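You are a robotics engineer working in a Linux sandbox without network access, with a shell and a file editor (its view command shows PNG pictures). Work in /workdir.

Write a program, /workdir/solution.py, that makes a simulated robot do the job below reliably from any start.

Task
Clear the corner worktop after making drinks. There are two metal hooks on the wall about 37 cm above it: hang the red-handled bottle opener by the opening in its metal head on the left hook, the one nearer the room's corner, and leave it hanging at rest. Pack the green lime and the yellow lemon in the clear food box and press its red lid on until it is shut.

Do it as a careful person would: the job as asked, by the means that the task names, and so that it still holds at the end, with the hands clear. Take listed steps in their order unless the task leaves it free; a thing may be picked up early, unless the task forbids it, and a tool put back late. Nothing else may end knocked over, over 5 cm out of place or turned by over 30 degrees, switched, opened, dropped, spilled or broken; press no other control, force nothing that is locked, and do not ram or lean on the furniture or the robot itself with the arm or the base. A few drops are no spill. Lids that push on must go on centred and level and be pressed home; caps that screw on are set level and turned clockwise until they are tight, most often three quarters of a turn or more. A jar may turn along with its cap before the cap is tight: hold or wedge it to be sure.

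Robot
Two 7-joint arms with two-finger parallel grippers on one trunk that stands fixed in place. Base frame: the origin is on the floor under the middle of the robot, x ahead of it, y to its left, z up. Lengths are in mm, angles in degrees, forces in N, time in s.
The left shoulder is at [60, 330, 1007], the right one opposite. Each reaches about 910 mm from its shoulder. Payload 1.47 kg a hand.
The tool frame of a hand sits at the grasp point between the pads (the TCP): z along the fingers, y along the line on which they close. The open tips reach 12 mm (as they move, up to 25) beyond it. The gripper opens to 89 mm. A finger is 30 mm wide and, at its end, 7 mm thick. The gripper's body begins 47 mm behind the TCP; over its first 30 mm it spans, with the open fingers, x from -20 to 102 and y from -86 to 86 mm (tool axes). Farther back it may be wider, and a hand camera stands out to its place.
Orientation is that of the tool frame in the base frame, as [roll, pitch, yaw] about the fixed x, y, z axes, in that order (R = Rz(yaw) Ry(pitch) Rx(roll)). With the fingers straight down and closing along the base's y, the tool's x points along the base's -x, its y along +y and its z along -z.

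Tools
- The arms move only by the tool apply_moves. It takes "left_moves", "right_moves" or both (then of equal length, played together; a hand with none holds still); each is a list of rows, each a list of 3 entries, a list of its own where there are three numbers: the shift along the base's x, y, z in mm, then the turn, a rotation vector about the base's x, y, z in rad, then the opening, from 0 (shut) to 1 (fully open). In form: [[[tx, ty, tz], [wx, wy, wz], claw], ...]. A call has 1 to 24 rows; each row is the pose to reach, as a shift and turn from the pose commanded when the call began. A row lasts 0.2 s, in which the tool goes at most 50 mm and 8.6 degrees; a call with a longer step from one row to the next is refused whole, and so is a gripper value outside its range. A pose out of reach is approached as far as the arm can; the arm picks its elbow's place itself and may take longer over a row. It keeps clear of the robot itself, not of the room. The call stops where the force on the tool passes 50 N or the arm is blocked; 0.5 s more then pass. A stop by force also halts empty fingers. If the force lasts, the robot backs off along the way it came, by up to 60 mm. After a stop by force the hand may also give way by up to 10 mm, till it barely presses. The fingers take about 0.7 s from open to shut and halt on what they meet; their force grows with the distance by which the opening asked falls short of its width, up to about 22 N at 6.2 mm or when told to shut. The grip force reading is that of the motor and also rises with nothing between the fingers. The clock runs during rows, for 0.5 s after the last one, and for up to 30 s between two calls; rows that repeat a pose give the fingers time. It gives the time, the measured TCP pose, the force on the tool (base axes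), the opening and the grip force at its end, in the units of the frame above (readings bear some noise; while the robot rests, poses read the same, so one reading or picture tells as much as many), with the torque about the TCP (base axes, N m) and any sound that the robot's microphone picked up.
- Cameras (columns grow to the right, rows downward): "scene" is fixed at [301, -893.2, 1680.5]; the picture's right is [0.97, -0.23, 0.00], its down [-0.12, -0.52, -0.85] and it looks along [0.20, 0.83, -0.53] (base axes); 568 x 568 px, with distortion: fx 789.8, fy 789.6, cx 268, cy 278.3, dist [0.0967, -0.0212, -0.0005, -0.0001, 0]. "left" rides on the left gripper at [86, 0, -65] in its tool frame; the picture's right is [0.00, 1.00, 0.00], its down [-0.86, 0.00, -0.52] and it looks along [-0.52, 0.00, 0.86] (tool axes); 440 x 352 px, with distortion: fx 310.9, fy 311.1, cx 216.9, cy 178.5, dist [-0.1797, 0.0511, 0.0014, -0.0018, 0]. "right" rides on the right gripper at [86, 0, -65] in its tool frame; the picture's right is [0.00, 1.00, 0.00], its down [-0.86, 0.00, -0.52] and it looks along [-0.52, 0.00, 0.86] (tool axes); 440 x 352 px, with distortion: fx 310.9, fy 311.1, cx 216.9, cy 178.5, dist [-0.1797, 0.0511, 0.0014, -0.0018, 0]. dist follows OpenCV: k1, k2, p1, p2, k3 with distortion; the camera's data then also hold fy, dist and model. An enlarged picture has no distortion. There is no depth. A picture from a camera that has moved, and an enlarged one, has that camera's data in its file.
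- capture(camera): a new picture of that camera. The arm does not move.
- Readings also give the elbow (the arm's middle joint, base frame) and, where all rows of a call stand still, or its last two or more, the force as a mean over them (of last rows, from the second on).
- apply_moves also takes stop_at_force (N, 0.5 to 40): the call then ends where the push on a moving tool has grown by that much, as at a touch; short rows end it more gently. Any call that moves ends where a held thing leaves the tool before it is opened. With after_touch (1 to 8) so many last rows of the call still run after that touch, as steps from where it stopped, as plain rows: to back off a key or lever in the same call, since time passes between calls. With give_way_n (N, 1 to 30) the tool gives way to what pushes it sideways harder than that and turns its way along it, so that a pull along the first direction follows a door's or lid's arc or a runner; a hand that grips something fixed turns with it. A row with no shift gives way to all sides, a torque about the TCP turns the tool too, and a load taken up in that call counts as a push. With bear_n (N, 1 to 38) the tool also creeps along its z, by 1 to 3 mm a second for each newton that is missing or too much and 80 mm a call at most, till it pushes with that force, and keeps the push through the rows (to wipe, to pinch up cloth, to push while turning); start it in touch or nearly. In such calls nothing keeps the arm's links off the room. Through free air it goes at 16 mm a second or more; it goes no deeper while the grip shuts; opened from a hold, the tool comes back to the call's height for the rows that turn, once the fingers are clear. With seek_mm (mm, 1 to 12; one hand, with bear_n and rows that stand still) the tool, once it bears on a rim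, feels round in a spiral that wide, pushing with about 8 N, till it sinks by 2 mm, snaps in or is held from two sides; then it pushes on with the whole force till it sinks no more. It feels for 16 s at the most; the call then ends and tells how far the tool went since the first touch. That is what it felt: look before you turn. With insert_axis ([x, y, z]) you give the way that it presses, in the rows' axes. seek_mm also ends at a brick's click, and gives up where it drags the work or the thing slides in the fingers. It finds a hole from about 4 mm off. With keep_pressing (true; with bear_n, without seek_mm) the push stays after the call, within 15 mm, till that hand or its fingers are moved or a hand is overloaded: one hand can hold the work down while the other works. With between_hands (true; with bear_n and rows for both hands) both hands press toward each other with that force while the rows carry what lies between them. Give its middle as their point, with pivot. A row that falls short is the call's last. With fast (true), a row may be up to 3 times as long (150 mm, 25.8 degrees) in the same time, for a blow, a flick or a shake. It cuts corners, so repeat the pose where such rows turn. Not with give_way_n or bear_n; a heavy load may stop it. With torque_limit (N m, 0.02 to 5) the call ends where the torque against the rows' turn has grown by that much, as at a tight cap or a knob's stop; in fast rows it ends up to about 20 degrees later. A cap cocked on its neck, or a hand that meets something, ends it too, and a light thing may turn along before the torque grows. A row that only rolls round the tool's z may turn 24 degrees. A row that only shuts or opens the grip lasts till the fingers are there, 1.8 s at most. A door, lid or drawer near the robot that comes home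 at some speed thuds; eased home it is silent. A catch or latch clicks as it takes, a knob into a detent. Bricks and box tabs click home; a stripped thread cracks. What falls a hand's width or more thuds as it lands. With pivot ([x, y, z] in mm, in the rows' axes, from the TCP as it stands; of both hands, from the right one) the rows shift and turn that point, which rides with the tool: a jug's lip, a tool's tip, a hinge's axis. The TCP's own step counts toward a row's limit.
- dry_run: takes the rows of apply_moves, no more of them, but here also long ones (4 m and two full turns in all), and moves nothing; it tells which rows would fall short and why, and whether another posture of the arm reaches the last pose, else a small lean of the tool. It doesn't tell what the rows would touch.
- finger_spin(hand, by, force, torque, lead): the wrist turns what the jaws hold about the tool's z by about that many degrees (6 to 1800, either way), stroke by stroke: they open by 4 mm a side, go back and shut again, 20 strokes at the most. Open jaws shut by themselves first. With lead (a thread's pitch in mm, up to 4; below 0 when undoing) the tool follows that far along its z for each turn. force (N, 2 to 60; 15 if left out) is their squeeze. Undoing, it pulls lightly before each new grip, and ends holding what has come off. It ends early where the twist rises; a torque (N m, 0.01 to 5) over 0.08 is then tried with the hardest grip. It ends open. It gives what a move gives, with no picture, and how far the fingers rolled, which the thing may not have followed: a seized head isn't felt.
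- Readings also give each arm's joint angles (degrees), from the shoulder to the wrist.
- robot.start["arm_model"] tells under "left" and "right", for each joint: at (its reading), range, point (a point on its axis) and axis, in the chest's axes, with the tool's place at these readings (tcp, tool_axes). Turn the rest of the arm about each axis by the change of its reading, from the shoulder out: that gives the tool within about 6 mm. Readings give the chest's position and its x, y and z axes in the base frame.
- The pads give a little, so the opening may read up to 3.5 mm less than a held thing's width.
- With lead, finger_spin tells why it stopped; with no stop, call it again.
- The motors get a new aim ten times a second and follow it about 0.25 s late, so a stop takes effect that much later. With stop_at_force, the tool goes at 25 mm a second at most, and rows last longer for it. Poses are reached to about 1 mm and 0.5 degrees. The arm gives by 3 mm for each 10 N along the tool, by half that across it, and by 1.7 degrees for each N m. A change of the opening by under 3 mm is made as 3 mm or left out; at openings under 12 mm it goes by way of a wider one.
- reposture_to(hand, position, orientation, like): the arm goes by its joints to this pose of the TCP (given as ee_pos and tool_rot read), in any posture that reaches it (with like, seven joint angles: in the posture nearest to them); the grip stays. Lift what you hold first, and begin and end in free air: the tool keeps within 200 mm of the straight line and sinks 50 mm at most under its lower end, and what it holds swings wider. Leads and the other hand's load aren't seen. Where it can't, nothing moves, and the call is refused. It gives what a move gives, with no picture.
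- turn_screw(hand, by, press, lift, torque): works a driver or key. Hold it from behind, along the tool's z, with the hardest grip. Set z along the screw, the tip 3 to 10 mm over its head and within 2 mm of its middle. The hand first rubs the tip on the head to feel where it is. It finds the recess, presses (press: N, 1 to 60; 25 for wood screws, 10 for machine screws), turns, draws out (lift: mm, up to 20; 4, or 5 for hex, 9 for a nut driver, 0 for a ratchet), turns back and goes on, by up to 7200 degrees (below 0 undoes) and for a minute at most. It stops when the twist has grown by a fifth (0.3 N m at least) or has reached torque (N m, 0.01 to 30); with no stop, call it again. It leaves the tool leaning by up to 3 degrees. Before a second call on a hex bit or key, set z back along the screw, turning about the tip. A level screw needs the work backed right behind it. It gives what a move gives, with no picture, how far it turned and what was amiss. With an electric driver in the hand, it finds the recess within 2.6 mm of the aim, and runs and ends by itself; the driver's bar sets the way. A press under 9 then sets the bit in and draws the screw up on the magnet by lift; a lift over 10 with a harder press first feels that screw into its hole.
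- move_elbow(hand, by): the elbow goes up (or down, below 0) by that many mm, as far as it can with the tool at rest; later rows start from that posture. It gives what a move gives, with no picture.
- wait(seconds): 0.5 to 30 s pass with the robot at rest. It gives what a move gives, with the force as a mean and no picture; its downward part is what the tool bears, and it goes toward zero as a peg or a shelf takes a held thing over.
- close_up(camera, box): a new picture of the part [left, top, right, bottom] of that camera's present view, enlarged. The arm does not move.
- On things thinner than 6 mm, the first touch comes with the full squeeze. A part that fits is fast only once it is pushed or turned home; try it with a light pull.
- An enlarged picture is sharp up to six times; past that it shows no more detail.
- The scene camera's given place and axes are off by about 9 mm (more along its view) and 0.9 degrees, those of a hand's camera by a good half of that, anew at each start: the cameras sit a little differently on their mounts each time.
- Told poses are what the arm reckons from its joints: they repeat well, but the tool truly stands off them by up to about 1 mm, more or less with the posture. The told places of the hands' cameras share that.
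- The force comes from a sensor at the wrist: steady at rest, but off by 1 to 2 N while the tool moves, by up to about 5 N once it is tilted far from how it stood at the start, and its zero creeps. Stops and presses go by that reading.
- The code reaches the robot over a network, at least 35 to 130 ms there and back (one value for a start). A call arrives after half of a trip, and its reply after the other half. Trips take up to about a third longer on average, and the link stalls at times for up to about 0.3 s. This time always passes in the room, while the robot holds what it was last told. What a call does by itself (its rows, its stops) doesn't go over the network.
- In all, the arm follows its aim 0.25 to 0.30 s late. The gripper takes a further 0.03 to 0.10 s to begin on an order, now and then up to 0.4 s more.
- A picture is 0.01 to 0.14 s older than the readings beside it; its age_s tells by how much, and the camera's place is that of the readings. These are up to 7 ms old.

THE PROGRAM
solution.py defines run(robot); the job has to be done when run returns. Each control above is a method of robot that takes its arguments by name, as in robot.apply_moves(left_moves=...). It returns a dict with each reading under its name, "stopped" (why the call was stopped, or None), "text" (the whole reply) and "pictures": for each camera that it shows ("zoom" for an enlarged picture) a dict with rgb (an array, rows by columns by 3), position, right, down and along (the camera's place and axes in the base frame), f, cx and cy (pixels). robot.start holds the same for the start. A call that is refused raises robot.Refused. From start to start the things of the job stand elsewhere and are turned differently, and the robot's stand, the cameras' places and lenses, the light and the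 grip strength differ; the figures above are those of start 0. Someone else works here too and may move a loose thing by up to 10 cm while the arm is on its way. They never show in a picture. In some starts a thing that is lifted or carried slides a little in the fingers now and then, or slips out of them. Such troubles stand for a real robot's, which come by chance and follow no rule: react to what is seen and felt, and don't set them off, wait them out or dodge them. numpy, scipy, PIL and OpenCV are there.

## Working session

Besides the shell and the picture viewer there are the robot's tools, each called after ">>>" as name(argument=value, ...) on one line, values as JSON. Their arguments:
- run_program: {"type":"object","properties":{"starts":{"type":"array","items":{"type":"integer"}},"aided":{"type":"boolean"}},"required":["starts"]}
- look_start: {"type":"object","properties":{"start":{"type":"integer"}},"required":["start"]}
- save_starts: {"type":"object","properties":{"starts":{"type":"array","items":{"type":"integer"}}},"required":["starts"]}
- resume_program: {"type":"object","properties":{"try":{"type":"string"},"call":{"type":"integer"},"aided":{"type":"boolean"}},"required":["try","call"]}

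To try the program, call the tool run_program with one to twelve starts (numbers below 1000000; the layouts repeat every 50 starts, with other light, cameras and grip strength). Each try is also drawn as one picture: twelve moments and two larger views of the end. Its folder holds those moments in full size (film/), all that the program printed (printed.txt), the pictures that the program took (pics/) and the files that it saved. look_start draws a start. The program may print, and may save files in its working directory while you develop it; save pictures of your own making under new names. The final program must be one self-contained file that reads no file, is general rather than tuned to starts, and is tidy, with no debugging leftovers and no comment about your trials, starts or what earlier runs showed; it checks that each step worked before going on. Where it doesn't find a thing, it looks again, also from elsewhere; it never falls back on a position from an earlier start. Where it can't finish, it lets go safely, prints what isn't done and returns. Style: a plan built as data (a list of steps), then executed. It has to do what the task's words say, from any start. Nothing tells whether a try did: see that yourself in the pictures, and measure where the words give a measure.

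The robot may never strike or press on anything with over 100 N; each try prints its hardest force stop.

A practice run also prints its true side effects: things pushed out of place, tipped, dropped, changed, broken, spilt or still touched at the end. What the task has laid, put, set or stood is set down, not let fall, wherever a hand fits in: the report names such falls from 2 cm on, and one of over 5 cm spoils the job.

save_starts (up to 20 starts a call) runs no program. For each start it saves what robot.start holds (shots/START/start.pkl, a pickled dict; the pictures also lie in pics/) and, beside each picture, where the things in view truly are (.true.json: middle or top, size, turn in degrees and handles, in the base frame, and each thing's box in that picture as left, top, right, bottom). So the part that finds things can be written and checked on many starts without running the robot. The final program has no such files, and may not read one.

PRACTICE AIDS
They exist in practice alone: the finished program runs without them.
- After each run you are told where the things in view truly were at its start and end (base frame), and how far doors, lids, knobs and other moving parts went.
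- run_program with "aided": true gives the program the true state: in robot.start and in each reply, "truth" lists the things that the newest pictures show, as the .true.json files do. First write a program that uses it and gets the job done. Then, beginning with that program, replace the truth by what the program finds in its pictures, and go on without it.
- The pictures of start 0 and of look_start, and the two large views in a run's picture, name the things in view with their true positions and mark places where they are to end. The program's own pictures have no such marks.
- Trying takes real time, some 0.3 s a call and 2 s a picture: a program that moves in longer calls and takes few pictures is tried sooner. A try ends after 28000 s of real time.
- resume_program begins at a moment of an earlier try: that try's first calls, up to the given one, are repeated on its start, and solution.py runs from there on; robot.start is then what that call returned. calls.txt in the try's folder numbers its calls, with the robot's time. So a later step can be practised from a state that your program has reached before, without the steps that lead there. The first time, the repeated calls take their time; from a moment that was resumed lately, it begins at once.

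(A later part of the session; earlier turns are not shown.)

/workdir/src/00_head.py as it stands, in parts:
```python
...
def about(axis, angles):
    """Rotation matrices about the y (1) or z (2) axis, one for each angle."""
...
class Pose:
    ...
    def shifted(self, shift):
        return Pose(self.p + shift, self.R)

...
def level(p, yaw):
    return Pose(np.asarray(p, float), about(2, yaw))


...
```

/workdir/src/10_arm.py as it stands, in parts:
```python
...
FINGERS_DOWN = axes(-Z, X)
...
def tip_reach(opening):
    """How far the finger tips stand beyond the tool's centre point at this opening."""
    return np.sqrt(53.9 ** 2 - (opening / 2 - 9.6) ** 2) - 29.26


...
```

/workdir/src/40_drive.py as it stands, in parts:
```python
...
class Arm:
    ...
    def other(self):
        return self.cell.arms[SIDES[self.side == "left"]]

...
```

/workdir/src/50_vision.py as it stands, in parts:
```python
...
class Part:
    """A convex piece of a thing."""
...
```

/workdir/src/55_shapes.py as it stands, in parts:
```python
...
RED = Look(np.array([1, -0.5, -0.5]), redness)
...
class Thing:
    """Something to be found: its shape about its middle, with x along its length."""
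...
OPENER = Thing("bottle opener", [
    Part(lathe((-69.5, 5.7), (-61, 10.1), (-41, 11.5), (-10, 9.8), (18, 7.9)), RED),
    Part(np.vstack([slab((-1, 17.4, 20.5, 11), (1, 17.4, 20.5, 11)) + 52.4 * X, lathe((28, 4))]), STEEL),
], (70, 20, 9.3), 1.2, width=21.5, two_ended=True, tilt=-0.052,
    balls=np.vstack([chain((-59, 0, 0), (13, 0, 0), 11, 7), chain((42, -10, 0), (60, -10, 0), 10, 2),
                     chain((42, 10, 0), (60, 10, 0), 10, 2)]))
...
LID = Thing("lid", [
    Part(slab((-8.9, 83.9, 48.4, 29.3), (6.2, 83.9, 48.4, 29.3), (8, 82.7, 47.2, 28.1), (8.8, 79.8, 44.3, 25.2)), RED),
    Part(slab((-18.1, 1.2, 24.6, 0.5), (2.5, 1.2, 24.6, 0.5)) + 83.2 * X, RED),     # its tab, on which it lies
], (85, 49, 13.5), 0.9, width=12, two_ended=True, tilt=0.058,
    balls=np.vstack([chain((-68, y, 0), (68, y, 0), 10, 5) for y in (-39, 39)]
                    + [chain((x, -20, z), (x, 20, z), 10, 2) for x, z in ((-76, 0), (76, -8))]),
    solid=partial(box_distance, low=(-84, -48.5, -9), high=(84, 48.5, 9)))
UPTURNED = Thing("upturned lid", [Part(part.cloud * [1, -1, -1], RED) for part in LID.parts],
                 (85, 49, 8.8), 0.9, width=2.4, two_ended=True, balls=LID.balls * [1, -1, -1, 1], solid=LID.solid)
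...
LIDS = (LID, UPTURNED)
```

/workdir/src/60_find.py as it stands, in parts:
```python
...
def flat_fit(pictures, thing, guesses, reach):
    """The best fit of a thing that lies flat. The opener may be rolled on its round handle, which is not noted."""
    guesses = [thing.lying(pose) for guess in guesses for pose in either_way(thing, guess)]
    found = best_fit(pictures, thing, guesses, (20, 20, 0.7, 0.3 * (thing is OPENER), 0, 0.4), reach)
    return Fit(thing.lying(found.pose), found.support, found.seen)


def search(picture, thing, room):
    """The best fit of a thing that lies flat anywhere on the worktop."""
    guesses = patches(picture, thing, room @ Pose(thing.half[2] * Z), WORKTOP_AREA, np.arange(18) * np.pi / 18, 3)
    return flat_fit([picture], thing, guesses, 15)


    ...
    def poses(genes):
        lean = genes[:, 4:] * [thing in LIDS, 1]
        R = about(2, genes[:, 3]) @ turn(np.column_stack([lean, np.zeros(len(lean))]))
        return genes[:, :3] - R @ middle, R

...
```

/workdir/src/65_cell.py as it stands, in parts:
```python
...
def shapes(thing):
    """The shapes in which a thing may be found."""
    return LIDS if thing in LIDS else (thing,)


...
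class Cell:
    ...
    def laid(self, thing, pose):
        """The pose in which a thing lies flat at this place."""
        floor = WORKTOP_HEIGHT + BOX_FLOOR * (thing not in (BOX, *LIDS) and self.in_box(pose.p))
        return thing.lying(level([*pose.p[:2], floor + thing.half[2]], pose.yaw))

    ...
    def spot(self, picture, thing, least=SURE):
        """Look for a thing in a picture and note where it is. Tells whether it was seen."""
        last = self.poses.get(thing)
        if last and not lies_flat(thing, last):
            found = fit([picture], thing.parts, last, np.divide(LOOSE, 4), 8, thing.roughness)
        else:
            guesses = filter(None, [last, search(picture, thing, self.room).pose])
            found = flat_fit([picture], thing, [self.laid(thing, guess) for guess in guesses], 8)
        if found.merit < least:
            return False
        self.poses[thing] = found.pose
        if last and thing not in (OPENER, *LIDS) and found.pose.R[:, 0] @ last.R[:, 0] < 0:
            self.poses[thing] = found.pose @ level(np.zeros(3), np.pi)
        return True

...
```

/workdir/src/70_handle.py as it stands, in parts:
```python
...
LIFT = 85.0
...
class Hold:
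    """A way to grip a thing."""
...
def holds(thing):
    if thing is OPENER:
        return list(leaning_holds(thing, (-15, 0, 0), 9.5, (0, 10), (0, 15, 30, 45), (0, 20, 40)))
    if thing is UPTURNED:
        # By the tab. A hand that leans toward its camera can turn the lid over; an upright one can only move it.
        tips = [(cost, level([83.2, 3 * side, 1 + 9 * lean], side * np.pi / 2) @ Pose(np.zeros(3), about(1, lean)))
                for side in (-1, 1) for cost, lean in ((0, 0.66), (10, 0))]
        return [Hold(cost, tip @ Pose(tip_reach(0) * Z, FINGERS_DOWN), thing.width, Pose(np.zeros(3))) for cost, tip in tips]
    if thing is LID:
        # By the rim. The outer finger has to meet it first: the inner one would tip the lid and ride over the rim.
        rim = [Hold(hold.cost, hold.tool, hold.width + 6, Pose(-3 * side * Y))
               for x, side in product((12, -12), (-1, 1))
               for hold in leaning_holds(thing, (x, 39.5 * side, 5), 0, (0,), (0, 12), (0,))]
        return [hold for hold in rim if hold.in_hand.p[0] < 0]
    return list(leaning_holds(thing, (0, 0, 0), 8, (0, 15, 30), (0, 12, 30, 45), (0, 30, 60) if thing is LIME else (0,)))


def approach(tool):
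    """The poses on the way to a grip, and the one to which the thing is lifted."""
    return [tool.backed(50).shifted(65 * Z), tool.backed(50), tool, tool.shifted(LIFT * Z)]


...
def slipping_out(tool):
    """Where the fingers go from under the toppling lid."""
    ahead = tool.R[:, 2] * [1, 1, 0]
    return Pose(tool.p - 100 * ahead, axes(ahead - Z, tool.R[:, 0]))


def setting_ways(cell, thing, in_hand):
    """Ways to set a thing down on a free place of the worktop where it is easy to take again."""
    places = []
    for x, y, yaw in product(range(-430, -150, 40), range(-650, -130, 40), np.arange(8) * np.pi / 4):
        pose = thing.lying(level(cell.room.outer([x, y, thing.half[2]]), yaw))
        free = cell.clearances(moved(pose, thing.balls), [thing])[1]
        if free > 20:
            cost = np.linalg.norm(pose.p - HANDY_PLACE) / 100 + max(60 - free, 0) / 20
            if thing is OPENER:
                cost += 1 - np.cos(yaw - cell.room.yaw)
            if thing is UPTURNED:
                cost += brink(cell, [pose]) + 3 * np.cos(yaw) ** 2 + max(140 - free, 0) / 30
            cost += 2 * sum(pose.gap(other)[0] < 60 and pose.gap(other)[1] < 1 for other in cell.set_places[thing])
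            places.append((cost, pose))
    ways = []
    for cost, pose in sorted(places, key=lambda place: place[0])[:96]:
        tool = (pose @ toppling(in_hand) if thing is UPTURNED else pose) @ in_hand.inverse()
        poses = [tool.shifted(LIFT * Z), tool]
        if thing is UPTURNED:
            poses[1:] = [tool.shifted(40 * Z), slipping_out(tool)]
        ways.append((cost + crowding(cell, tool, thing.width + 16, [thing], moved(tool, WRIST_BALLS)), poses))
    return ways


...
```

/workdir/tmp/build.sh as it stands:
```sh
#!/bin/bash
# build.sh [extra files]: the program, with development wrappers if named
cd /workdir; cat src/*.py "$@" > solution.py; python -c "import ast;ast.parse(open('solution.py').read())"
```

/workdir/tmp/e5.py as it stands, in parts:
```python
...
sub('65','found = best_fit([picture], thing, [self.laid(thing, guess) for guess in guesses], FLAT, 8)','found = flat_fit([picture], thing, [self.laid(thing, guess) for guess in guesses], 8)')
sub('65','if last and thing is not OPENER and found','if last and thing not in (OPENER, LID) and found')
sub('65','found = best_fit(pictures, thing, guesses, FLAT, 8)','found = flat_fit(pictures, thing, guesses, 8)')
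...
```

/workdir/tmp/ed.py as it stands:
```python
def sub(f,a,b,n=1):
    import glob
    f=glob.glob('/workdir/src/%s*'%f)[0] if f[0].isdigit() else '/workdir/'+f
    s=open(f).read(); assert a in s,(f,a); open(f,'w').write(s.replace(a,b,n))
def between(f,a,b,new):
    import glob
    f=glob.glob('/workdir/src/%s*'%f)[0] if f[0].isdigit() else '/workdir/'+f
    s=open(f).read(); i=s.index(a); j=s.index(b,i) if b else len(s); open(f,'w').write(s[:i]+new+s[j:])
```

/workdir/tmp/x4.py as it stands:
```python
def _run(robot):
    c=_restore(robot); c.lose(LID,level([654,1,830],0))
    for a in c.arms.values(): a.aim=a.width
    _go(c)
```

View /workdir/tmp/m1.png

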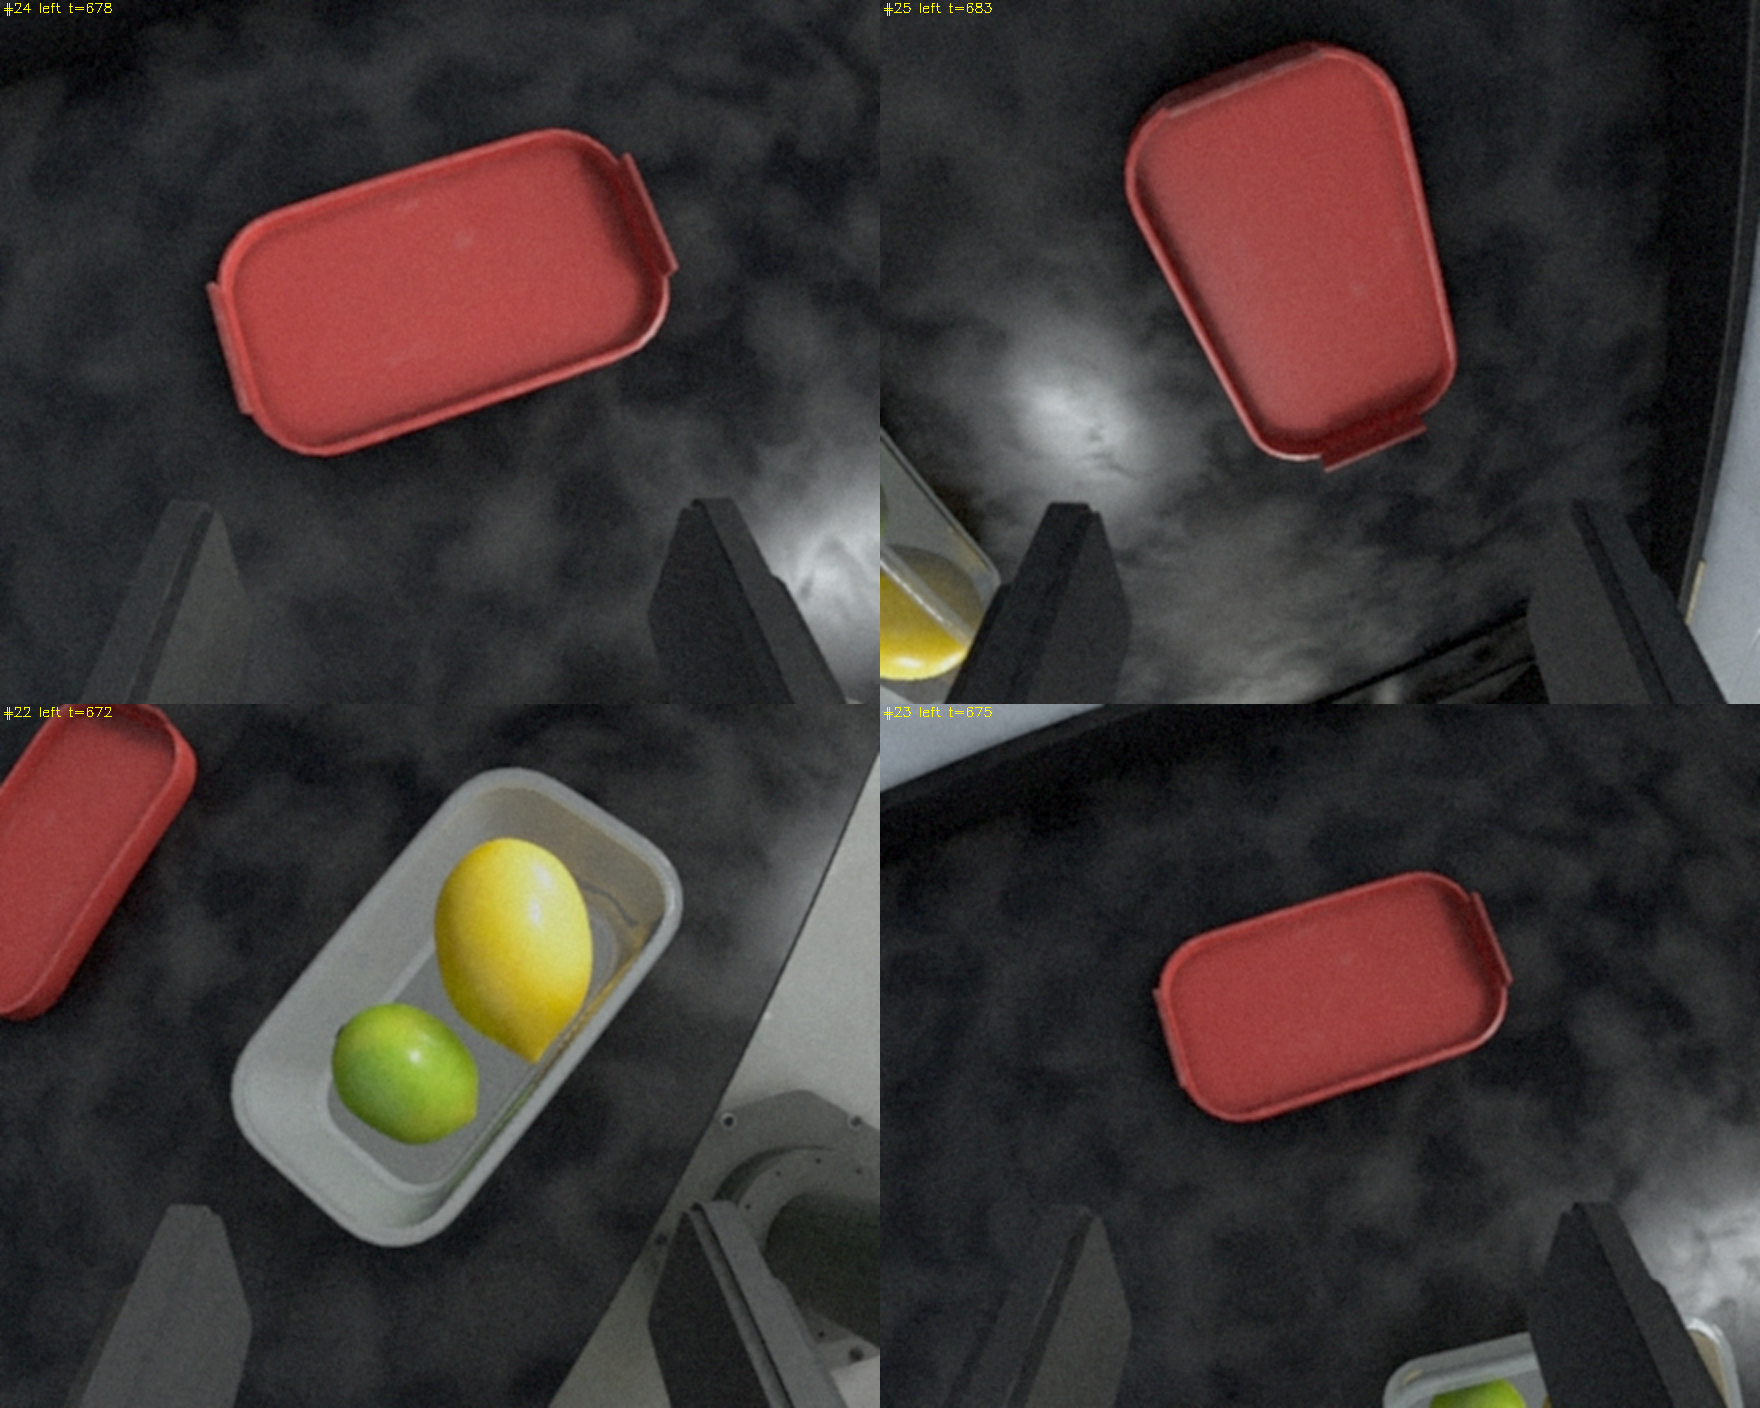

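```bash
cd /workdir/tmp; cut -c1-170 ../runs/045_start25/dev.txt | head -70; cat wrap.py | cut -c1-200
```

```text
 312.8 STEP put the lid on (real 2s, call 149)
 314.2 #0 upturned lid seen 0.95/1.00 [654.3 -0.6 809.2] err [0.3 -1.6 1.2] -0°
 314.2 grasp upturned lid ('left', [0.0, 0.0, -1.0], 'k0', 'o24') 1.0s
 338.8 #1 upturned lid seen 0.90/0.75 [656. 1.5 809.1] moved 3 err [2. 0.5 1.1] -0°
 340.7 grasp upturned lid ('right', [0.61, -0.0, -0.79], 'k0', 'o24') 4.4s
 362.1 #2 upturned lid seen 0.98/0.74 [654.9 -1.3 807.6] moved 3 err [0.9 -2.3 -0.4] -0°
 363.9 grasp upturned lid ('left', [0.0, 0.0, -1.0], 'k0', 'o24') 1.1s
 381.0 #3 upturned lid seen 0.88/0.75 [656.1 1.8 809. ] moved 4 err [2.1 0.8 1. ] -0°
 383.0 grasp upturned lid ('right', [0.61, -0.0, -0.79], 'k0', 'o24') 4.6s
 404.6 #4 upturned lid seen 0.97/0.75 [654.6 -1.8 807.5] moved 4 err [0.6 -2.8 -0.5] -0°
 406.4 grasp upturned lid ('left', [0.0, 0.0, -1.0], 'k0', 'o24') 1.1s
 406.4 DRAG upturned lid [-37.5 15.4 0. ]
 411.6 #5 upturned lid seen 0.89/0.90 [653.7 0.2 808. ] moved 2 err [-0.3 -0.8 0. ] -0°
 421.1 feel left 8.1 [-1. 0.9 8. ] [662.6 -4.6 832.6] [-0.3 -0.5 0.5]
 426.5 bear 5 [628.8 10.2 832.6] [1.2 -1.6 7.3]
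 439.7 #6 upturned lid seen 0.95/1.00 [623.5 13.6 809.2] err [0.5 -1.4 1.2] -1°
 439.7 grasp upturned lid ('left', [0.0, 0.0, -1.0], 'k0', 'o24') 1.1s
 460.3 #7 upturned lid seen 0.92/0.74 [624.9 15.8 809.2] moved 3 err [1.9 0.8 1.2] -0°
 462.3 grasp upturned lid ('right', [0.61, -0.0, -0.79], 'k0', 'o24') 4.5s
 482.5 #8 upturned lid seen 0.78/0.76 [621.8 13.2 807.6] moved 4 err [-1.2 -1.8 -0.4] 0°
 486.8 #9 upturned lid seen 0.84/0.69 [623.9 13.2 807.3] moved 2 err [0.9 -1.8 -0.7] -0°
 492.6 feel left 1.7 [-0.5 0.5 1.6] [605.7 -69.4 834.6] [-1.2 0.1 2.5]
Setback: the fingers did not catch the upturned lid.
 510.5 #11 upturned lid seen 0.97/1.00 [620.4 13.6 809.1] 
 510.5 grasp upturned lid ('left', [0.0, 0.0, -1.0], 'k0', 'o24') 1.4s
 532.1 #12 upturned lid seen 0.89/0.75 [621.9 16.5 809.1] moved 3 
 534.1 grasp upturned lid ('right', [0.61, 0.02, -0.79], 'k0', 'o24') 4.4s
 554.9 #13 upturned lid seen 0.80/0.74 [620.7 13.3 808. ] moved 4 
 557.5 grasp upturned lid ('left', [0.0, 0.0, -1.0], 'k0', 'o24') 1.3s
 574.3 #14 upturned lid seen 0.91/0.80 [622.2 16.7 808.8] moved 4 
 578.7 #15 upturned lid seen 0.89/0.54 [621.5 16.1 808.6] moved 1 
 587.7 SET DOWN upturned lid
 600.1 feel left 11.3 [0.1 -0.2 11.3] [741.7 161.3 833.6] [0.2 -0.3 -0.2]
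 601.5 let go upturned lid True w 3.6->20.0 [738.5 77.9 808.3] in box [62.2 -223.8 -21.2] [0.2 -0.4 -0.5]
Setback: the left hand does not reach that far.
 630.4 #19 inspect lid 0.78 None
 630.4 grasp upturned lid ('left', [0.61, 0.01, -0.79], 'k0', 'o24') 2.4s
 647.0 #20 upturned lid seen 0.94/0.40 [735.5 78.7 808.6] moved 4 err [-2.5 0.7 0.6] 0°
 651.3 #21 upturned lid seen 0.96/0.58 [739.2 77.9 807.2] moved 4 err [1.2 -0.1 -0.8] -0°
 659.8 feel left 3.1 [-0.1 0.5 3.1] [722. 161.7 836. ] [0.3 0.3 0.7]
Setback: the fingers did not catch the upturned lid.
 682.6 #25 inspect lid 0.75 (array([736.1, 72.2, 814.1]), 'tilt 3', 'err [2.1 0.2 6.1] 0°')
 682.6 grasp lid ('left', [-0.0, -0.15, -0.99], 'k0', 'o40') 0.5s
 689.9 #26 lid seen 0.80/0.81 [733.9 72.1 813.2] moved 2 err [-0.1 0.1 5.2] 0°
 695.1 #27 lid seen 0.69/0.91 [734.5 73.3 814.1] moved 2 err [0.5 1.3 6.1] 0°
 698.5 grasp lid ('left', [-0.0, -0.06, -1.0], 'k0', 'o40') 0.5s
 701.2 #28 lid seen 0.76/1.00 [734.1 69.4 812.6] moved 4 err [0.1 -2.6 4.6] 1°
 703.1 grasp lid ('left', [0.0, 0.06, -1.0], 'k0', 'o40') 0.4s
 705.8 #29 lid seen 0.90/0.95 [734.1 72.8 813.4] moved 4 err [0.1 0.8 5.4] 0°
 710.1 #30 lid seen 0.74/0.91 [734.1 73.1 814.1] moved 1 err [0.1 1.1 6.1] 0°
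 713.3 grasp lid ('left', [-0.0, -0.06, -1.0], 'k0', 'o40') 0.6s
 716.0 #31 lid seen 0.78/0.99 [734.1 70.1 813.1] moved 3 err [0.1 -1.9 5.1] 1°
 717.9 grasp lid ('left', [0.0, 0.06, -1.0], 'k0', 'o40') 0.4s
 717.9 DRAG lid [-89.6 -8.8 0. ]
 725.0 #32 lid seen 0.76/1.00 [736.6 73.6 812.8] moved 4 err [2.6 1.6 4.8] 1°
 725.0 grasp lid ('left', [-0.0, -0.06, -1.0], 'k0', 'o40') 0.5s
 732.3 #33 lid seen 0.78/0.99 [733.8 72.3 813.3] moved 3 err [-0.2 0.3 5.3] 0°
 734.1 grasp lid ('left', [0.0, 0.06, -1.0], 'k0', 'o40') 0.4s
 736.8 #34 lid seen 0.90/0.95 [733.8 71.9 813.4] moved 0 err [-0.2 -0.1 5.4] 0°
 741.1 #35 lid seen 0.75/0.91 [734.4 72.8 814.3] moved 1 err [0.4 0.8 6.3] 0°
Setback: the lid could not be picked up.
 748.2 grasp lid ('left', [-0.0, -0.06, -1.0], 'k0', 'o40') 0.6s
 753.8 #37 lid seen 0.78/1.00 [733.9 70.3 812.9] moved 3 err [-0.1 -1.7 4.9] 1°
 755.7 grasp lid ('left', [0.0, 0.06, -1.0], 'k0', 'o40') 0.4s
 759.2 #38 lid seen 0.90/0.95 [733.8 72.6 813.4] moved 2 err [-0.2 0.6 5.4] 0°
 763.5 #39 lid seen 0.78/0.92 [734. 71.9 812.9] moved 1 err [-0. -0.1 4.9] 0°
Setback: the fingers did not catch the lid.
 793.7 #43 inspect lid 0.75 (array([742.9, 74.1, 814.2]), 'tilt 3', 'err [0.9 2.1 6.2] 0°')
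 793.7 grasp lid ('left', [-0.0, -0.06, -1.0], 'k0', 'o40') 0.5s
 800.1 #44 lid seen 0.84/1.00 [740.9 72.2 813.5] moved 3 err [-1.1 0.2 5.5] 0°


# ================================================================ development wrapper
import pickle as _pk, time as _tm, traceback as _tb
np.set_printoptions(precision=1,suppress=True,linewidth=170)
_LOG=[]; _TRUE={}; _T0=_tm.time(); _STATES=[]; _TRACE=[]; _N=[0]
import re as _re, builtins as _bi
_F=open('dev.txt','w')
def _w(*a): _F.write(_re.sub(r'(?<=\S) +',' ',' '.join(map(str,a))).replace('[ ','[')+'\n'); _F.flush()
def print(*a,**k): _bi.print(*a); _w(*a)
def _p(c,*a): _w('%6.1f'%c.readings['t'],*a)
_call=Cell.call
def _call2(s,name,**kw):
    _N[0]+=1; was={x:a.q for x,a in s.arms.items()}
    try: rep=_call(s,name,**kw)
    except s.robot.Refused as e: _p(s,'   REFUSED',name,str(e)[:150]); raise
    for x,a in s.arms.items():
        if x+'_moves' in kw or kw.get('hand')==x:
            _TRACE.append((_N[0],name,x,was[x],a.q,kw.get('like'),rep.get('stopped'),s.readings['t'],a.width,'stop_at_force' in kw))
            if s.room:
                cen,r=a.kin.body(a.q[None],hand_balls(a.width)); n=len(a.kin.balls); d=(furniture_distance(s.room.inner(cen[0]))-r)[4:n]
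                if d.min()<5 or 'blocked' in (rep.get('stopped') or ''): _p(s,'   near %.0f'%d.min(),x,'ball',d.argmin()+4,np.degrees(a.q).round())
    if name=='capture':
        _TRUE.clear(); _TRUE.update({t['name']:t for t in rep.get('truth') or []})
        a=s.arms[kw['camera']]
        _LOG.append(dict(data=rep['pictures'][a.side],side=a.side,readings={k:v for k,v in s.readings.items() if k not in('pictures','truth','arm_model')},truth=dict(_TRUE),
            mount=(a.mount.p,a.mount.R),room=s.room and (s.room.p,s.room.R),poses={t.name:(p.p,p.R) for t,p in s.poses.items()},held=a.held and (a.held.name,a.in_hand.p,a.in_hand.R)))
    elif rep.get('heard') or (rep.get('stopped') and 'as much as was asked' not in rep['stopped']): _p(s,'   !',name,rep.get('stopped'),rep.get('heard'))
    if 'bear_n' in kw:
        a=s.arms['left' if 'left_moves' in kw else 'right']; _p(s,'   bear',kw['bear_n'],a.pose.p,a.read('force'))
    return rep
Cell.call=_call2
def _err(th,pose):
    if th is UPTURNED: th=LID
    t=_TRUE.get(th.name)
    if not t or 'centre' not in t: return ''
    return 'err %s %.0f°'%(pose.p-t['centre'],np.degrees(wrap(pose.yaw-np.radians(t['yaw']),2*np.pi if th is OPENER else np.pi)))
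_fit=fit; _last=[]
def fit(*a,**k):
    f=_fit(*a,**k); _last.append(f); del _last[:-3]; return f
_bf=best_fit
def best_fit(*a,**k):
    f=_bf(*a,**k); _last.append(f); return f
_spot=Cell.spot
def _spot2(s,pic,th,*a):
    old=s.poses.get(th); ok=_spot(s,pic,th,*a); f=_last[-1]
    quiet=a and a[0]>.72 and (not ok or (old and f.pose.gap(old)[0]<4))
    if not quiet and (ok or not a or a[0]<.6): _p(s,'    #%d'%(len(_LOG)-1),th.name,'seen' if ok else 'NOT SEEN','%.2f/%.2f'%(f.support,f.seen),f.pose.p,'moved %.0f'%f.pose.gap(old)[0] if old else '',
    return ok
Cell.spot=_spot2
_insp=Cell.inspect
def _insp2(s,th,place):
    _insp(s,th,place); f=_last[-1]; q=s.poses.get(th)
    _p(s,'    #%d'%(len(_LOG)-1),'inspect',th.name,'%.2f'%f.merit,q and (q.p,'tilt %.0f'%np.degrees(np.arccos(min(q.R[2,2],1))),_err(th,q)))
Cell.inspect=_insp2
_look=Cell.look
def _look2(s,arm,*a,**k):
    try: return _look(s,arm,*a,**k)
    finally:
        if arm.held: _p(s,'    #%d'%(len(_LOG)-1),'in hand %.2f'%max(f.support for f in _last[-3:]),arm.in_hand.p,np.degrees(turn_vector(arm.in_hand.R)),'w',arm.width,_err(arm.held,arm.pose@arm.in_han
Cell.look=_look2
_cg=choose_grasp
def choose_grasp(c,th,on):
    t=_tm.time(); g=_cg(c,th,on); _p(c,'  grasp',th.name,g and (g.arm.side,(c.poses[th]@g.hold.tool).R[:,2].round(2).tolist(),'k%.0f'%np.degrees(g.hold.twist.yaw),'o%.0f'%g.opening),'%.1fs'%(_tm.time(
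_feel=Arm.feel
def _feel2(s,goal,force,*a):
    r=_feel(s,goal,force,*a)
    if r>1.6: _p(s.cell,'   feel left %.1f'%r,s.pose.p-goal.p,s.pose.p,s.read('force'))
    return r
Arm.feel=_feel2
_travel=Arm.travel
def _travel2(s,goal):
    t=s.cell.readings['t']; n=len(s.shunned); r=_travel(s,goal)
    if not r or len(s.shunned)>n or s.held: _p(s.cell,'   travel',s.side,r,'shunned',len(s.shunned)-n,'%.0fs'%(s.cell.readings['t']-t),np.degrees(goal).round())
    return r
Arm.travel=_travel2
_lg=let_go
def let_go(c,arm,spare):
    th=arm.held; w=arm.width; r=_lg(c,arm,spare)
    _p(c,'   let go',th.name,r,'w %.1f->%.1f'%(w,arm.width),c.poses[th].p,'in box',c.poses[BOX].inner(c.poses[th].p) if BOX in c.poses and th is not OPENER else '',arm.read('force')); return r
_dr=drag
def drag(c,th,pull):
    _p(c,'  DRAG',th.name,pull); return _dr(c,th,pull)
_sd=set_down
def set_down(c,arm):
    _p(c,'  SET DOWN',arm.held.name); return _sd(c,arm)
_mm=measure_mount
def measure_mount(p):
    f=_mm(p); _w('   mount %.2f'%f.support,f.pose.p-CAMERA_MOUNT.p); return f
def _state(c):
    P=lambda p: p and (p.p,p.R)
    return dict(room=P(c.room),hook=P(c.hook),poses={t.name:P(p) for t,p in c.poses.items()},missing={t.name:P(p) for t,p in c.missing.items()},
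        arms={s:dict(mount=P(a.mount),rest=a.rest,aim=a.aim) for s,a in c.arms.items()},t=c.readings['t'],n=_N[0],home=P(c.box_home),shut=c.shut)
_co=carry_out
def carry_out(c,step):
    _STATES.append((step.name,_state(c)))
    _p(c,'STEP',step.name,'(real %.0fs, call %d)'%(_tm.time()-_T0,_N[0])); r=_co(c,step)
    if 'corner' in step.name or 'ready' in step.name: _p(c,'   room',c.room.p,'%.2f'%np.degrees(c.room.yaw))
    if 'hook' in step.name and r: _p(c,'   hook',c.hook.p,c.room.inner(c.hook.p))
    return r
_tried=tried
def tried(action,*a):
    def f(*a):
        try: return action(*a)
        except Exception as e:
            if not isinstance(e,Setback) and type(e).__name__!='Refused': print('BUG',' | '.join('%s:%d'%(x.name,x.lineno) for x in _tb.extract_tb(e.__traceback__)[-5:]),repr(e)[:200])
            raise
    return _tried(f,*a)
_cf=Arm.can_follow
def _cf2(s,poses):
    r=_cf(s,poses)
    if not r: _p(s.cell,'   cannot follow',s.side,np.degrees(s.q).round())
    return r
Arm.can_follow=_cf2
_run=run
def run(robot):
    try: _run(robot)
    except Exception: print(_tb.format_exc())
    finally:
        _pk.dump(({k:v for k,v in robot.start.items()},_LOG),open('log.pkl','wb')); _pk.dump(_TRACE,open('trace.pkl','wb')); _pk.dump(_STATES,open('states.pkl','wb')); print('END real %.0fs'%(_tm.time
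```

```bash
cd /workdir/tmp; cat ed.py; cat ev4.py; cat t20.py | cut -c1-220; cat ../src/50_vision.py | sed -n 75,194p
```

```text
def sub(f,a,b,n=1):
    import glob
    f=glob.glob('/workdir/src/%s*'%f)[0] if f[0].isdigit() else '/workdir/'+f
    s=open(f).read(); assert a in s,(f,a); open(f,'w').write(s.replace(a,b,n))
def between(f,a,b,new):
    import glob
    f=glob.glob('/workdir/src/%s*'%f)[0] if f[0].isdigit() else '/workdir/'+f
    s=open(f).read(); i=s.index(a); j=s.index(b,i) if b else len(s); open(f,'w').write(s[:i]+new+s[j:])
from lg import *
import glob
from multiprocessing import Pool
def job(run):
    st,P=load(run); out=[]
    for i,pic in enumerate(P[:45]):
        t=pic.truth.get('lid')
        if not t or pic.held or not pic.room or not 805<t['centre'][2]<816: continue
        room=pic.room
        m=[search(pic,th,room) for th in LIDS]
        if max(f.seen for f in m)<0.8 or max(f.merit for f in m)<.5: continue
        d=np.array(t['centre'])-pic.camera.p
        out.append((t['centre'][2]<810,m[0].merit,m[1].merit,np.linalg.norm(d),run,i))
    return out
runs=[r.split('/')[-1] for p in sys.argv[1:] for r in sorted(glob.glob('/workdir/runs/'+p))]
R=sum(Pool(2).map(job,runs),[]); a=np.array([r[:4] for r in R],float)
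for f in (0,1):
    b=a[a[:,0]==f]; print('flipped' if f else 'upright',len(b),'own',np.percentile(b[:,1+f],[0,5,50]).round(2).tolist(),'other',np.percentile(b[:,2-f],[50,95,100]).round(2).tolist(),'diff',np.percentile(b[:,1+f]-b[:,2-f],[0,5,25,50]).round(2).tolist())
for r in R:
    if r[1+int(r[0])]-r[2-int(r[0])]<0.02: print(r[0],'%.2f %.2f %.0f'%r[1:4],r[4:])
from off import *
print([(h.tool.p,h.tool.R[:,2].round(2).tolist(),h.tool.R[:,0].round(2).tolist(),h.cost) for h in holds(UPTURNED)])
k=mk(0).arms['left'].kin; print(k.points[-3:])
rng=np.random.default_rng(0)
for s in range(0,50,4):
    c=mk(s); c.poses[OPENER]=c.hook@HANGING; c.poses.pop(LIME,None); c.poses.pop(LEMON,None); c.poses.pop(LID)
    b=c.poses[BOX]
    for _ in range(50):
        p=b.p+rng.uniform(110,200)*heading(rng.uniform(0,6.3)); r=c.room.inner(p); u=c.laid(UPTURNED,level(p,rng.uniform(0,6.3)))
        if -480<r[0]<-100 and r[1]<-100 and c.clearances(moved(u,UPTURNED.balls))[1]>2: break
    c.poses[UPTURNED]=u; t=time.time()
    g=choose_grasp(c,UPTURNED,partial(setting_ways,c,UPTURNED))
    cr=[round(hold_crowding(c,UPTURNED,h,24),1) for h in holds(UPTURNED)]
    w=setting_ways(c,UPTURNED,holds(UPTURNED)[0].in_hand)
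    print(s,r.round(),desc(c,UPTURNED,g),'c%.1f'%COST[0],cr,'ways',sum(np.isfinite(x[0]) for x in w),'%.1fs'%(time.time()-t))

        Gives the points that are in view, their outward normals, the edges found and how far each is trusted.
        """
        uv = self.pixels(points)
        seen = self.shows(uv, 3, hidden_too)
        points, uv = points[seen], uv[seen]
        if not len(uv):
            return points, uv, uv, np.zeros(0)
        normals = unit(self.pixels(points + 0.1 * directions[seen]) - uv)[:, ::-1] * [1, -1]
        steps = np.arange(-np.ceil(reach) - 3, np.ceil(reach) + 3.1, 0.5)
        probes = uv[:, None] + steps[:, None] * normals[:, None]
        colours = self.colours(probes)
        profile, tint = colours @ part.look.mix, part.look.tint(colours)
        if part.look.mirrors:
            profile, tint = np.abs(profile - profile[:, -1:]), np.abs(tint - tint[:, -1:])
        fall = (profile[:, 3:-7] + profile[:, 4:-6] - profile[:, 6:-4] - profile[:, 7:-3]) / 2
        steps = steps[6:-6]
        trust = (fall[:, 1:-1] >= fall[:, :-2]) & (fall[:, 1:-1] > fall[:, 2:]) & self.shows(probes[:, 6:-6], 1, hidden_too)
        trust = trust * ramp(np.maximum(tint[:, :-12], tint[:, 3:-9]) - tint[:, 12:], 0.05, 0.25)
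        k = (trust * np.sqrt(np.maximum(fall[:, 1:-1], 0)) / (1 + (steps / reach) ** 2)).argmax(axis=1)
        rows = np.arange(len(k))
        before, strength, after = fall[rows, k], fall[rows, k + 1], fall[rows, k + 2]
        shift = steps[k] + 0.25 * np.clip((after - before) / np.maximum(2 * strength - before - after, 1e-6), -1, 1)
        usual = max(np.percentile(strength, 70), FAINT_EDGE)
        return points, normals, uv + shift[:, None] * normals, trust[rows, k] * ramp(strength / usual, 0.15, 0.45)


@dataclass
class Look:
    """A colour: a linear mix of red, green and blue to place its edges, and a tint that is high only inside it."""
    mix: np.ndarray
    tint: Callable
    mirrors: bool = False   # whether it may as well look darker as lighter than its background


@dataclass
class Part:
    """A convex piece of a thing."""
    cloud: np.ndarray
    look: Look


class Edges:
    """The edges that a picture shows along the outline of a shape at a given pose."""

    def __init__(self, picture, parts, pose, reach, hidden_too=False):
        self.picture, found, self.length = picture, [], 0
        outlines = [picture.outline(pose.outer(part.cloud)) for part in parts]
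        contours = [np.float32(picture.pixels(points)) for points, _ in outlines]
        for part, (points, directions), own in zip(parts, outlines, contours):
            free = np.ones(len(points), bool)
            for contour in contours:
                if contour is not own and len(contour):
                    free &= np.array([cv2.pointPolygonTest(contour, uv, True) < -0.5 for uv in own.tolist()], bool)
            self.length += free.sum()
            found.append(picture.edges(points[free], directions[free], part, reach, hidden_too))
        points, self.normals, self.edges, self.weights = (np.concatenate(column) for column in zip(*found))
        self.points = pose.inner(points)

    def keep(self, which):
        self.points, self.normals, self.edges, self.weights = (
            column[which] for column in (self.points, self.normals, self.edges, self.weights))

    def misses(self, pose, camera=None):
        return ((self.picture.pixels(pose.outer(self.points), camera) - self.edges) * self.normals).sum(axis=1)


def nudged(pose, change):
    """The pose after a shift and a turn vector, both in its own axes."""
    return pose @ Pose(change[:3], turn(change[3:]))


def settle(misses, weights, change, spread, scale):
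    """Improve the change of some parameters, each with its expected spread, till the misses are least."""
    steps = np.diag(np.asarray(spread, float))[np.nonzero(spread)]
    for _ in range(2):
        r = misses(change)
        J = np.column_stack([(misses(change + 1e-3 * step) - r) / 1e-3 for step in steps])
        so_far, move = steps @ change / (steps ** 2).sum(axis=1), np.zeros(len(steps))
        for _ in range(4):
            JW = J.T * weights / (1 + ((r + J @ move) / scale) ** 2) ** 2
            move = -np.linalg.solve(JW @ J + np.eye(len(steps)), JW @ r + so_far)
        change = change + move @ steps
    return change


def support(misses, weights, tolerance):
    return float(np.mean(weights / (1 + (misses / tolerance) ** 4)))


@dataclass
class Fit:
    pose: Pose
    support: float = 0.0    # the share of the outline in view that lies on an edge
    seen: float = 0.0       # the share of the outline that is in view

    @property
    def merit(self):
        return self.support * min(self.seen / 0.6, 1) ** 0.5


def fit(pictures, parts, guess, spread, reach=12.0, roughness=0.5):
    """Move a shape from a guessed pose, off by up to reach mm, till its outline lies on the edges shown."""
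    change = np.zeros(6)
    scales = np.array([picture.scale(guess.p) for picture in pictures])
    for within in np.geomspace(reach, 1.5 * roughness, 5):
        reaches = np.clip(within * scales, 2, 50)
        edges = [Edges(picture, parts, nudged(guess, change), r) for picture, r in zip(pictures, reaches)]
        weights, counts = np.concatenate([e.weights for e in edges]), [len(e.weights) for e in edges]
        if weights.sum() < 5:
            return Fit(guess)

        def misses(c):
            pose = nudged(guess, c)
            return np.concatenate([e.misses(pose) for e in edges])

        tolerance = np.repeat(1 + roughness * scales, counts)
        change = settle(misses, weights / tolerance ** 2, change, spread, 0.7 * np.repeat(reaches, counts))
    return Fit(nudged(guess, change), support(misses(change), weights, tolerance),
               max(len(e.weights) / max(e.length, 1) for e in edges))
```

```bash
cd /workdir/tmp; export OMP_NUM_THREADS=1; cat > e24.py <<'EOF'
from ed import *
between('55','UPTURNED = Thing','PLATE = ','''UPTURNED = Thing("upturned lid", [Part(LID.parts[k].cloud * [end, -1, -1], RED) for k, end in ((0, 1), (1, 1), (1, -1))],
                 (85, 49, 8.8), 0.9, width=4, balls=LID.balls * [1, -1, -1, 1], solid=LID.solid)
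''')
between('70','        # By the tab.','    if thing is LID:\n        # By the rim','''        # By a tab. A hand that leans toward its camera can turn the lid over; an upright one can only move it.
        tips = [(cost, level([x, 3 * side, 1 + 9 * lean], side * np.pi / 2) @ Pose(np.zeros(3), about(1, lean)))
                for x, side in product((-83.2, 83.2), (-1, 1)) for cost, lean in ((0, 0.66), (10, 0))]
        return [Hold(cost, tip @ Pose(tip_reach(0) * Z, FINGERS_DOWN), thing.width, Pose(np.zeros(3)))
                for cost, tip in tips]
''')
sub('70','''        poses = [tool.shifted(LIFT * Z), tool]
        if thing is UPTURNED:
            poses[1:] = [tool.shifted(40 * Z), slipping_out(tool)]
''','''        poses = [tool.shifted(LIFT * Z), *approach(tool)[2::-1]]
        if thing is UPTURNED:
            poses[1:] = [tool.shifted(40 * Z), *approach(slipping_out(tool))[2::-1]]
''')
sub('65','thing not in (OPENER, *LIDS) and found','thing not in (OPENER, LID) and found')
EOF
python e24.py; ./build.sh; python ev4.py '045_*' '044_*' '043_*' '038_start25' '038_start30' 2>&1 | tail -20
```

```text
upright 6 own [0.83, 0.84, 0.86] other [0.69, 0.75, 0.77] diff [0.14, 0.14, 0.16, 0.19]
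flipped 81 own [0.39, 0.68, 0.97] other [0.82, 0.89, 0.91] diff [-0.14, 0.07, 0.11, 0.15]
True 0.53 0.39 217 ('045_start25', 8)
```

```bash
cd /workdir/tmp; export OMP_NUM_THREADS=1; time python ev4.py '038_*' '037_*' '036_*' '039_*' '04[012]_*' 2>&1 | tail -20
```

```text
upright 35 own [0.83, 0.85, 0.97] other [0.72, 0.81, 0.83] diff [0.14, 0.15, 0.19, 0.22]
flipped 33 own [0.91, 0.92, 0.99] other [0.8, 0.89, 0.9] diff [0.08, 0.1, 0.13, 0.16]
real	0m25.435s
user	0m42.010s
sys	0m0.884s
```

```bash
cd /workdir/tmp; export OMP_NUM_THREADS=1; cat > e25.py <<'EOF'
from ed import *
sub('65','''            guesses = filter(None, [last, search(picture, thing, self.room).pose])
            found = flat_fit([picture], thing, [self.laid(thing, guess) for guess in guesses], 8)
''','''            guesses = [*filter(None, [last, search(picture, thing, self.room).pose])]
            fits = {shape: flat_fit([picture], shape, [self.laid(shape, guess) for guess in guesses], 8)
                    for shape in shapes(thing)}
            found = fits[thing]
            if any(other.merit > max(found.merit + 0.05, 0.85) for other in fits.values()):
                return False
''')
EOF
python e25.py; ./build.sh; time python t20.py | cut -c1-200; python res.py 038_start25 "put the lid on" tmp/x4.py
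```

```text
[(array([-83.2, -17.6,  25.7]), [-0.0, 0.61, -0.79], [0.0, -0.79, -0.61], 0), (array([-83.2,  -3. ,  24.8]), [0.0, 0.0, -1.0], [0.0, -1.0, 0.0], 10), (array([-83.2,  17.6,  25.7]), [-0.0, -0.61, -0.79
[[ -24.9   -0.   635.5]
 [-100.9    0.   732.5]
 [-100.9    0.   882.3]]
0 [-366. -244.   30.] l r0 t38 k0 o22 c8.1 [inf, 0.0, 0.0, 0.0, np.float64(2.1), 0.0, 0.0, 0.0] ways 45 3.8s
4 [-448. -531.   30.] l r0 t38 k0 o22 c4.2 [inf, 0.0, 0.0, 0.0, 0.0, 0.0, 0.0, 0.0] ways 51 8.7s
8 [-265. -590.   30.] l r0 t38 k0 o22 c6.7 [inf, 0.0, inf, 0.0, inf, 0.0, 0.0, 0.0] ways 51 2.4s
12 [-220. -331.   30.] l r0 t38 k0 o22 c6.2 [0.0, 0.0, 0.0, 0.0, inf, 0.0, 0.0, 0.0] ways 51 4.9s
16 [-352. -443.   30.] l r0 t38 k0 o22 c3.5 [np.float64(9.5), np.float64(9.4), inf, np.float64(3.0), 0.0, 0.0, 0.0, 0.0] ways 50 7.6s
20 [-397. -178.   30.] l r0 t38 k0 o22 c5.4 [inf, 0.0, 0.0, 0.0, 0.0, 0.0, inf, 0.0] ways 52 3.6s
24 [-400. -296.   30.] r r0 t38 k0 o22 c4.4 [0.0, 0.0, 0.0, 0.0, 0.0, 0.0, inf, 0.0] ways 43 8.0s
28 [-328. -224.   30.] l r0 t38 k0 o22 c6.6 [inf, 0.0, 0.0, 0.0, 0.0, 0.0, 0.0, 0.0] ways 35 2.2s
32 [-271. -149.   30.] l r0 t38 k0 o22 c7.0 [inf, 0.0, 0.0, 0.0, 0.0, 0.0, inf, inf] ways 64 3.6s
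36 [-251. -314.   30.] r r0 t38 k0 o22 c4.6 [0.0, 0.0, 0.0, 0.0, 0.0, 0.0, inf, 0.0] ways 73 4.9s
40 [-444. -395.   30.] l r0 t38 k0 o22 c4.2 [0.0, 0.0, 0.0, 0.0, 0.0, 0.0, inf, 0.0] ways 61 6.6s
44 [-243. -248.   30.] l r0 t0 k0 o22 c13.5 [0.0, 0.0, 0.0, 0.0, inf, 0.0, 0.0, 0.0] ways 36 1.6s
48 [-226. -507.   30.] r r0 t38 k0 o22 c4.9 [0.0, np.float64(0.8), inf, np.float64(4.1), 0.0, 0.0, 0.0, 0.0] ways 57 3.9s
put the lid on call 149
real	1m3.280s
user	1m2.460s
sys	0m0.760s
```

>>> resume_program(try="043_start25", call=171, aided=true)

```text
start 25: the program ran to its end; ended at 471 s after 84 calls; force stops 0; side effects: none; picture: runs/046_start25/film.png
truly, at the start (base frame, mm): bottle opener middle [774.0, 115.0, 812.0], turned -137.0 degrees; left corner hook top [903.0, 158.0, 1172.0], turned -90.0 degrees; lime middle [514.0, 266.0, 823.0], turned 93.0 degrees; food box middle [504.0, 50.0, 830.0], turned -99.0 degrees; lemon middle [815.0, -137.0, 828.0], turned -86.0 degrees; light switch middle [505.0, 440.0, 1236.0], turned to 6.0 degrees (shut -6.0, open 6.0)
truly, at the end (base frame, mm): bottle opener middle [901.0, 157.0, 1108.0], turned -175.0 degrees; left corner hook top [903.0, 158.0, 1172.0], turned -90.0 degrees; food box middle [501.0, 52.0, 830.0], turned -99.0 degrees; light switch middle [505.0, 440.0, 1236.0], turned to 6.0 degrees (shut -6.0, open 6.0)
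truly, parts that move: light switch turns from -6 (shut) to 6 (open) degrees: 6 at the start, 6 to 6 on the way, 6 at the end
END real 202s
```

```bash
cd /workdir/tmp; cut -c1-170 ../runs/046_start25/dev.txt | head -70
```

```text
 312.8 STEP put the lid on (real 2s, call 149)
 314.2 #0 upturned lid seen 0.99/1.00 [654. -0.7 809. ] err [0. -1.7 1. ] -0°
 314.2 grasp upturned lid ('right', [0.61, -0.0, -0.79], 'k0', 'o26') 3.7s
 329.2 #1 upturned lid seen 0.97/0.75 [654.4 -1.2 807.5] moved 2 err [0.4 -2.2 -0.5] -0°
 333.4 #2 upturned lid seen 0.99/0.64 [654.8 -1. 806.9] moved 1 err [0.8 -2. -1.1] -0°
 339.1 feel left 2.0 [0.4 0.7 1.8] [637.5 -83.5 834.4] [-1. -0.4 2.8]
 342.3 SET DOWN upturned lid
 352.4 travel right True shunned 0 10s [51. 57. -14. 61. -86. 36. 114.]
 360.9 feel left 49.4 [0.3 0.5 49.4] [731.3 162.3 851.3] [-0.1 0.3 1. ]
 362.4 let go upturned lid True w 4.3->20.0 [764. 78.9 846.5] in box [70.6 -250.9 16.8] [-0.4 -0.2 0.1]
 372.6 #3 lid seen 0.83/1.00 [730.2 75.9 809.2] err [1.2 -0.1 -3.8] -1°
 372.6 grasp lid ('left', [0.01, 0.06, -1.0], 'k0', 'o40') 0.3s
 396.0 #4 lid seen 0.68/0.93 [728.6 77.8 808.7] moved 6 err [-0.4 1.8 -4.3] 0°
 400.4 #5 lid seen 0.62/0.90 [728.5 77.1 808.9] moved 5 err [-0.5 1.1 -4.1] -0°
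 407.6 feel left 5.7 [0.6 -0.6 5.6] [691.2 92.2 843.2] [0.2 -0.5 0. ]
 412.4 #6 in hand 0.99 [-12.3 42.4 30.6] [-179.9 -0.3 1. ] w 12.0 err [-0.3 0.1 0.1] 0°
 412.4 #6 food box seen 1.00/0.74 [504.1 51.8 829.6] moved 3 err [0.1 1.8 -0.4] 0°
 412.4 #6 lime seen 0.86/1.00 [512.9 82.2 827.1] moved 2 err [2.9 1.2 0.1] -7°
 412.4 #6 lemon seen 0.77/0.97 [500.1 20.4 831.7] moved 2 err [1.1 -1.6 -1.3] 1°
 423.7 feel left 6.7 [0.3 -0.1 6.7] [462. 71. 891.6] [0.1 -0.7 0.3]
 423.7 #7 in hand 1.00 [-12.2 42.5 30.5] [179.9 -0. -1.3] w 12.0 err [0.1 0.1 0.3] 0°
 426.1 let go lid True w 12.0->23.9 [502.1 52.1 861.3] in box [0.1 2.1 31.7] [0.3 -0.5 -0.4]
 431.3 STEP press the lid shut (real 155s, call 214)
 435.6 #9 lid seen 0.99/0.69 [502.3 52.8 860.9] moved 2 err [0.3 0.8 -0.1] 0°
 444.2 feel left 6.7 [-0.4 -0.3 6.7] [500.8 52.6 889.9] [0.5 -0.5 -0.1]
 447.2 bear 20 [502.9 51.8 889.1] [-5.2 2.3 19.6]
 450.4 ! apply_moves None snap
 450.4 bear 30 [503.9 50.8 888. ] [-8.4 4.4 30.4]
 458.9 STEP put the food box back (real 190s, call 226)
 458.9 STEP withdraw the hands (real 190s, call 226)
END real 202s
```

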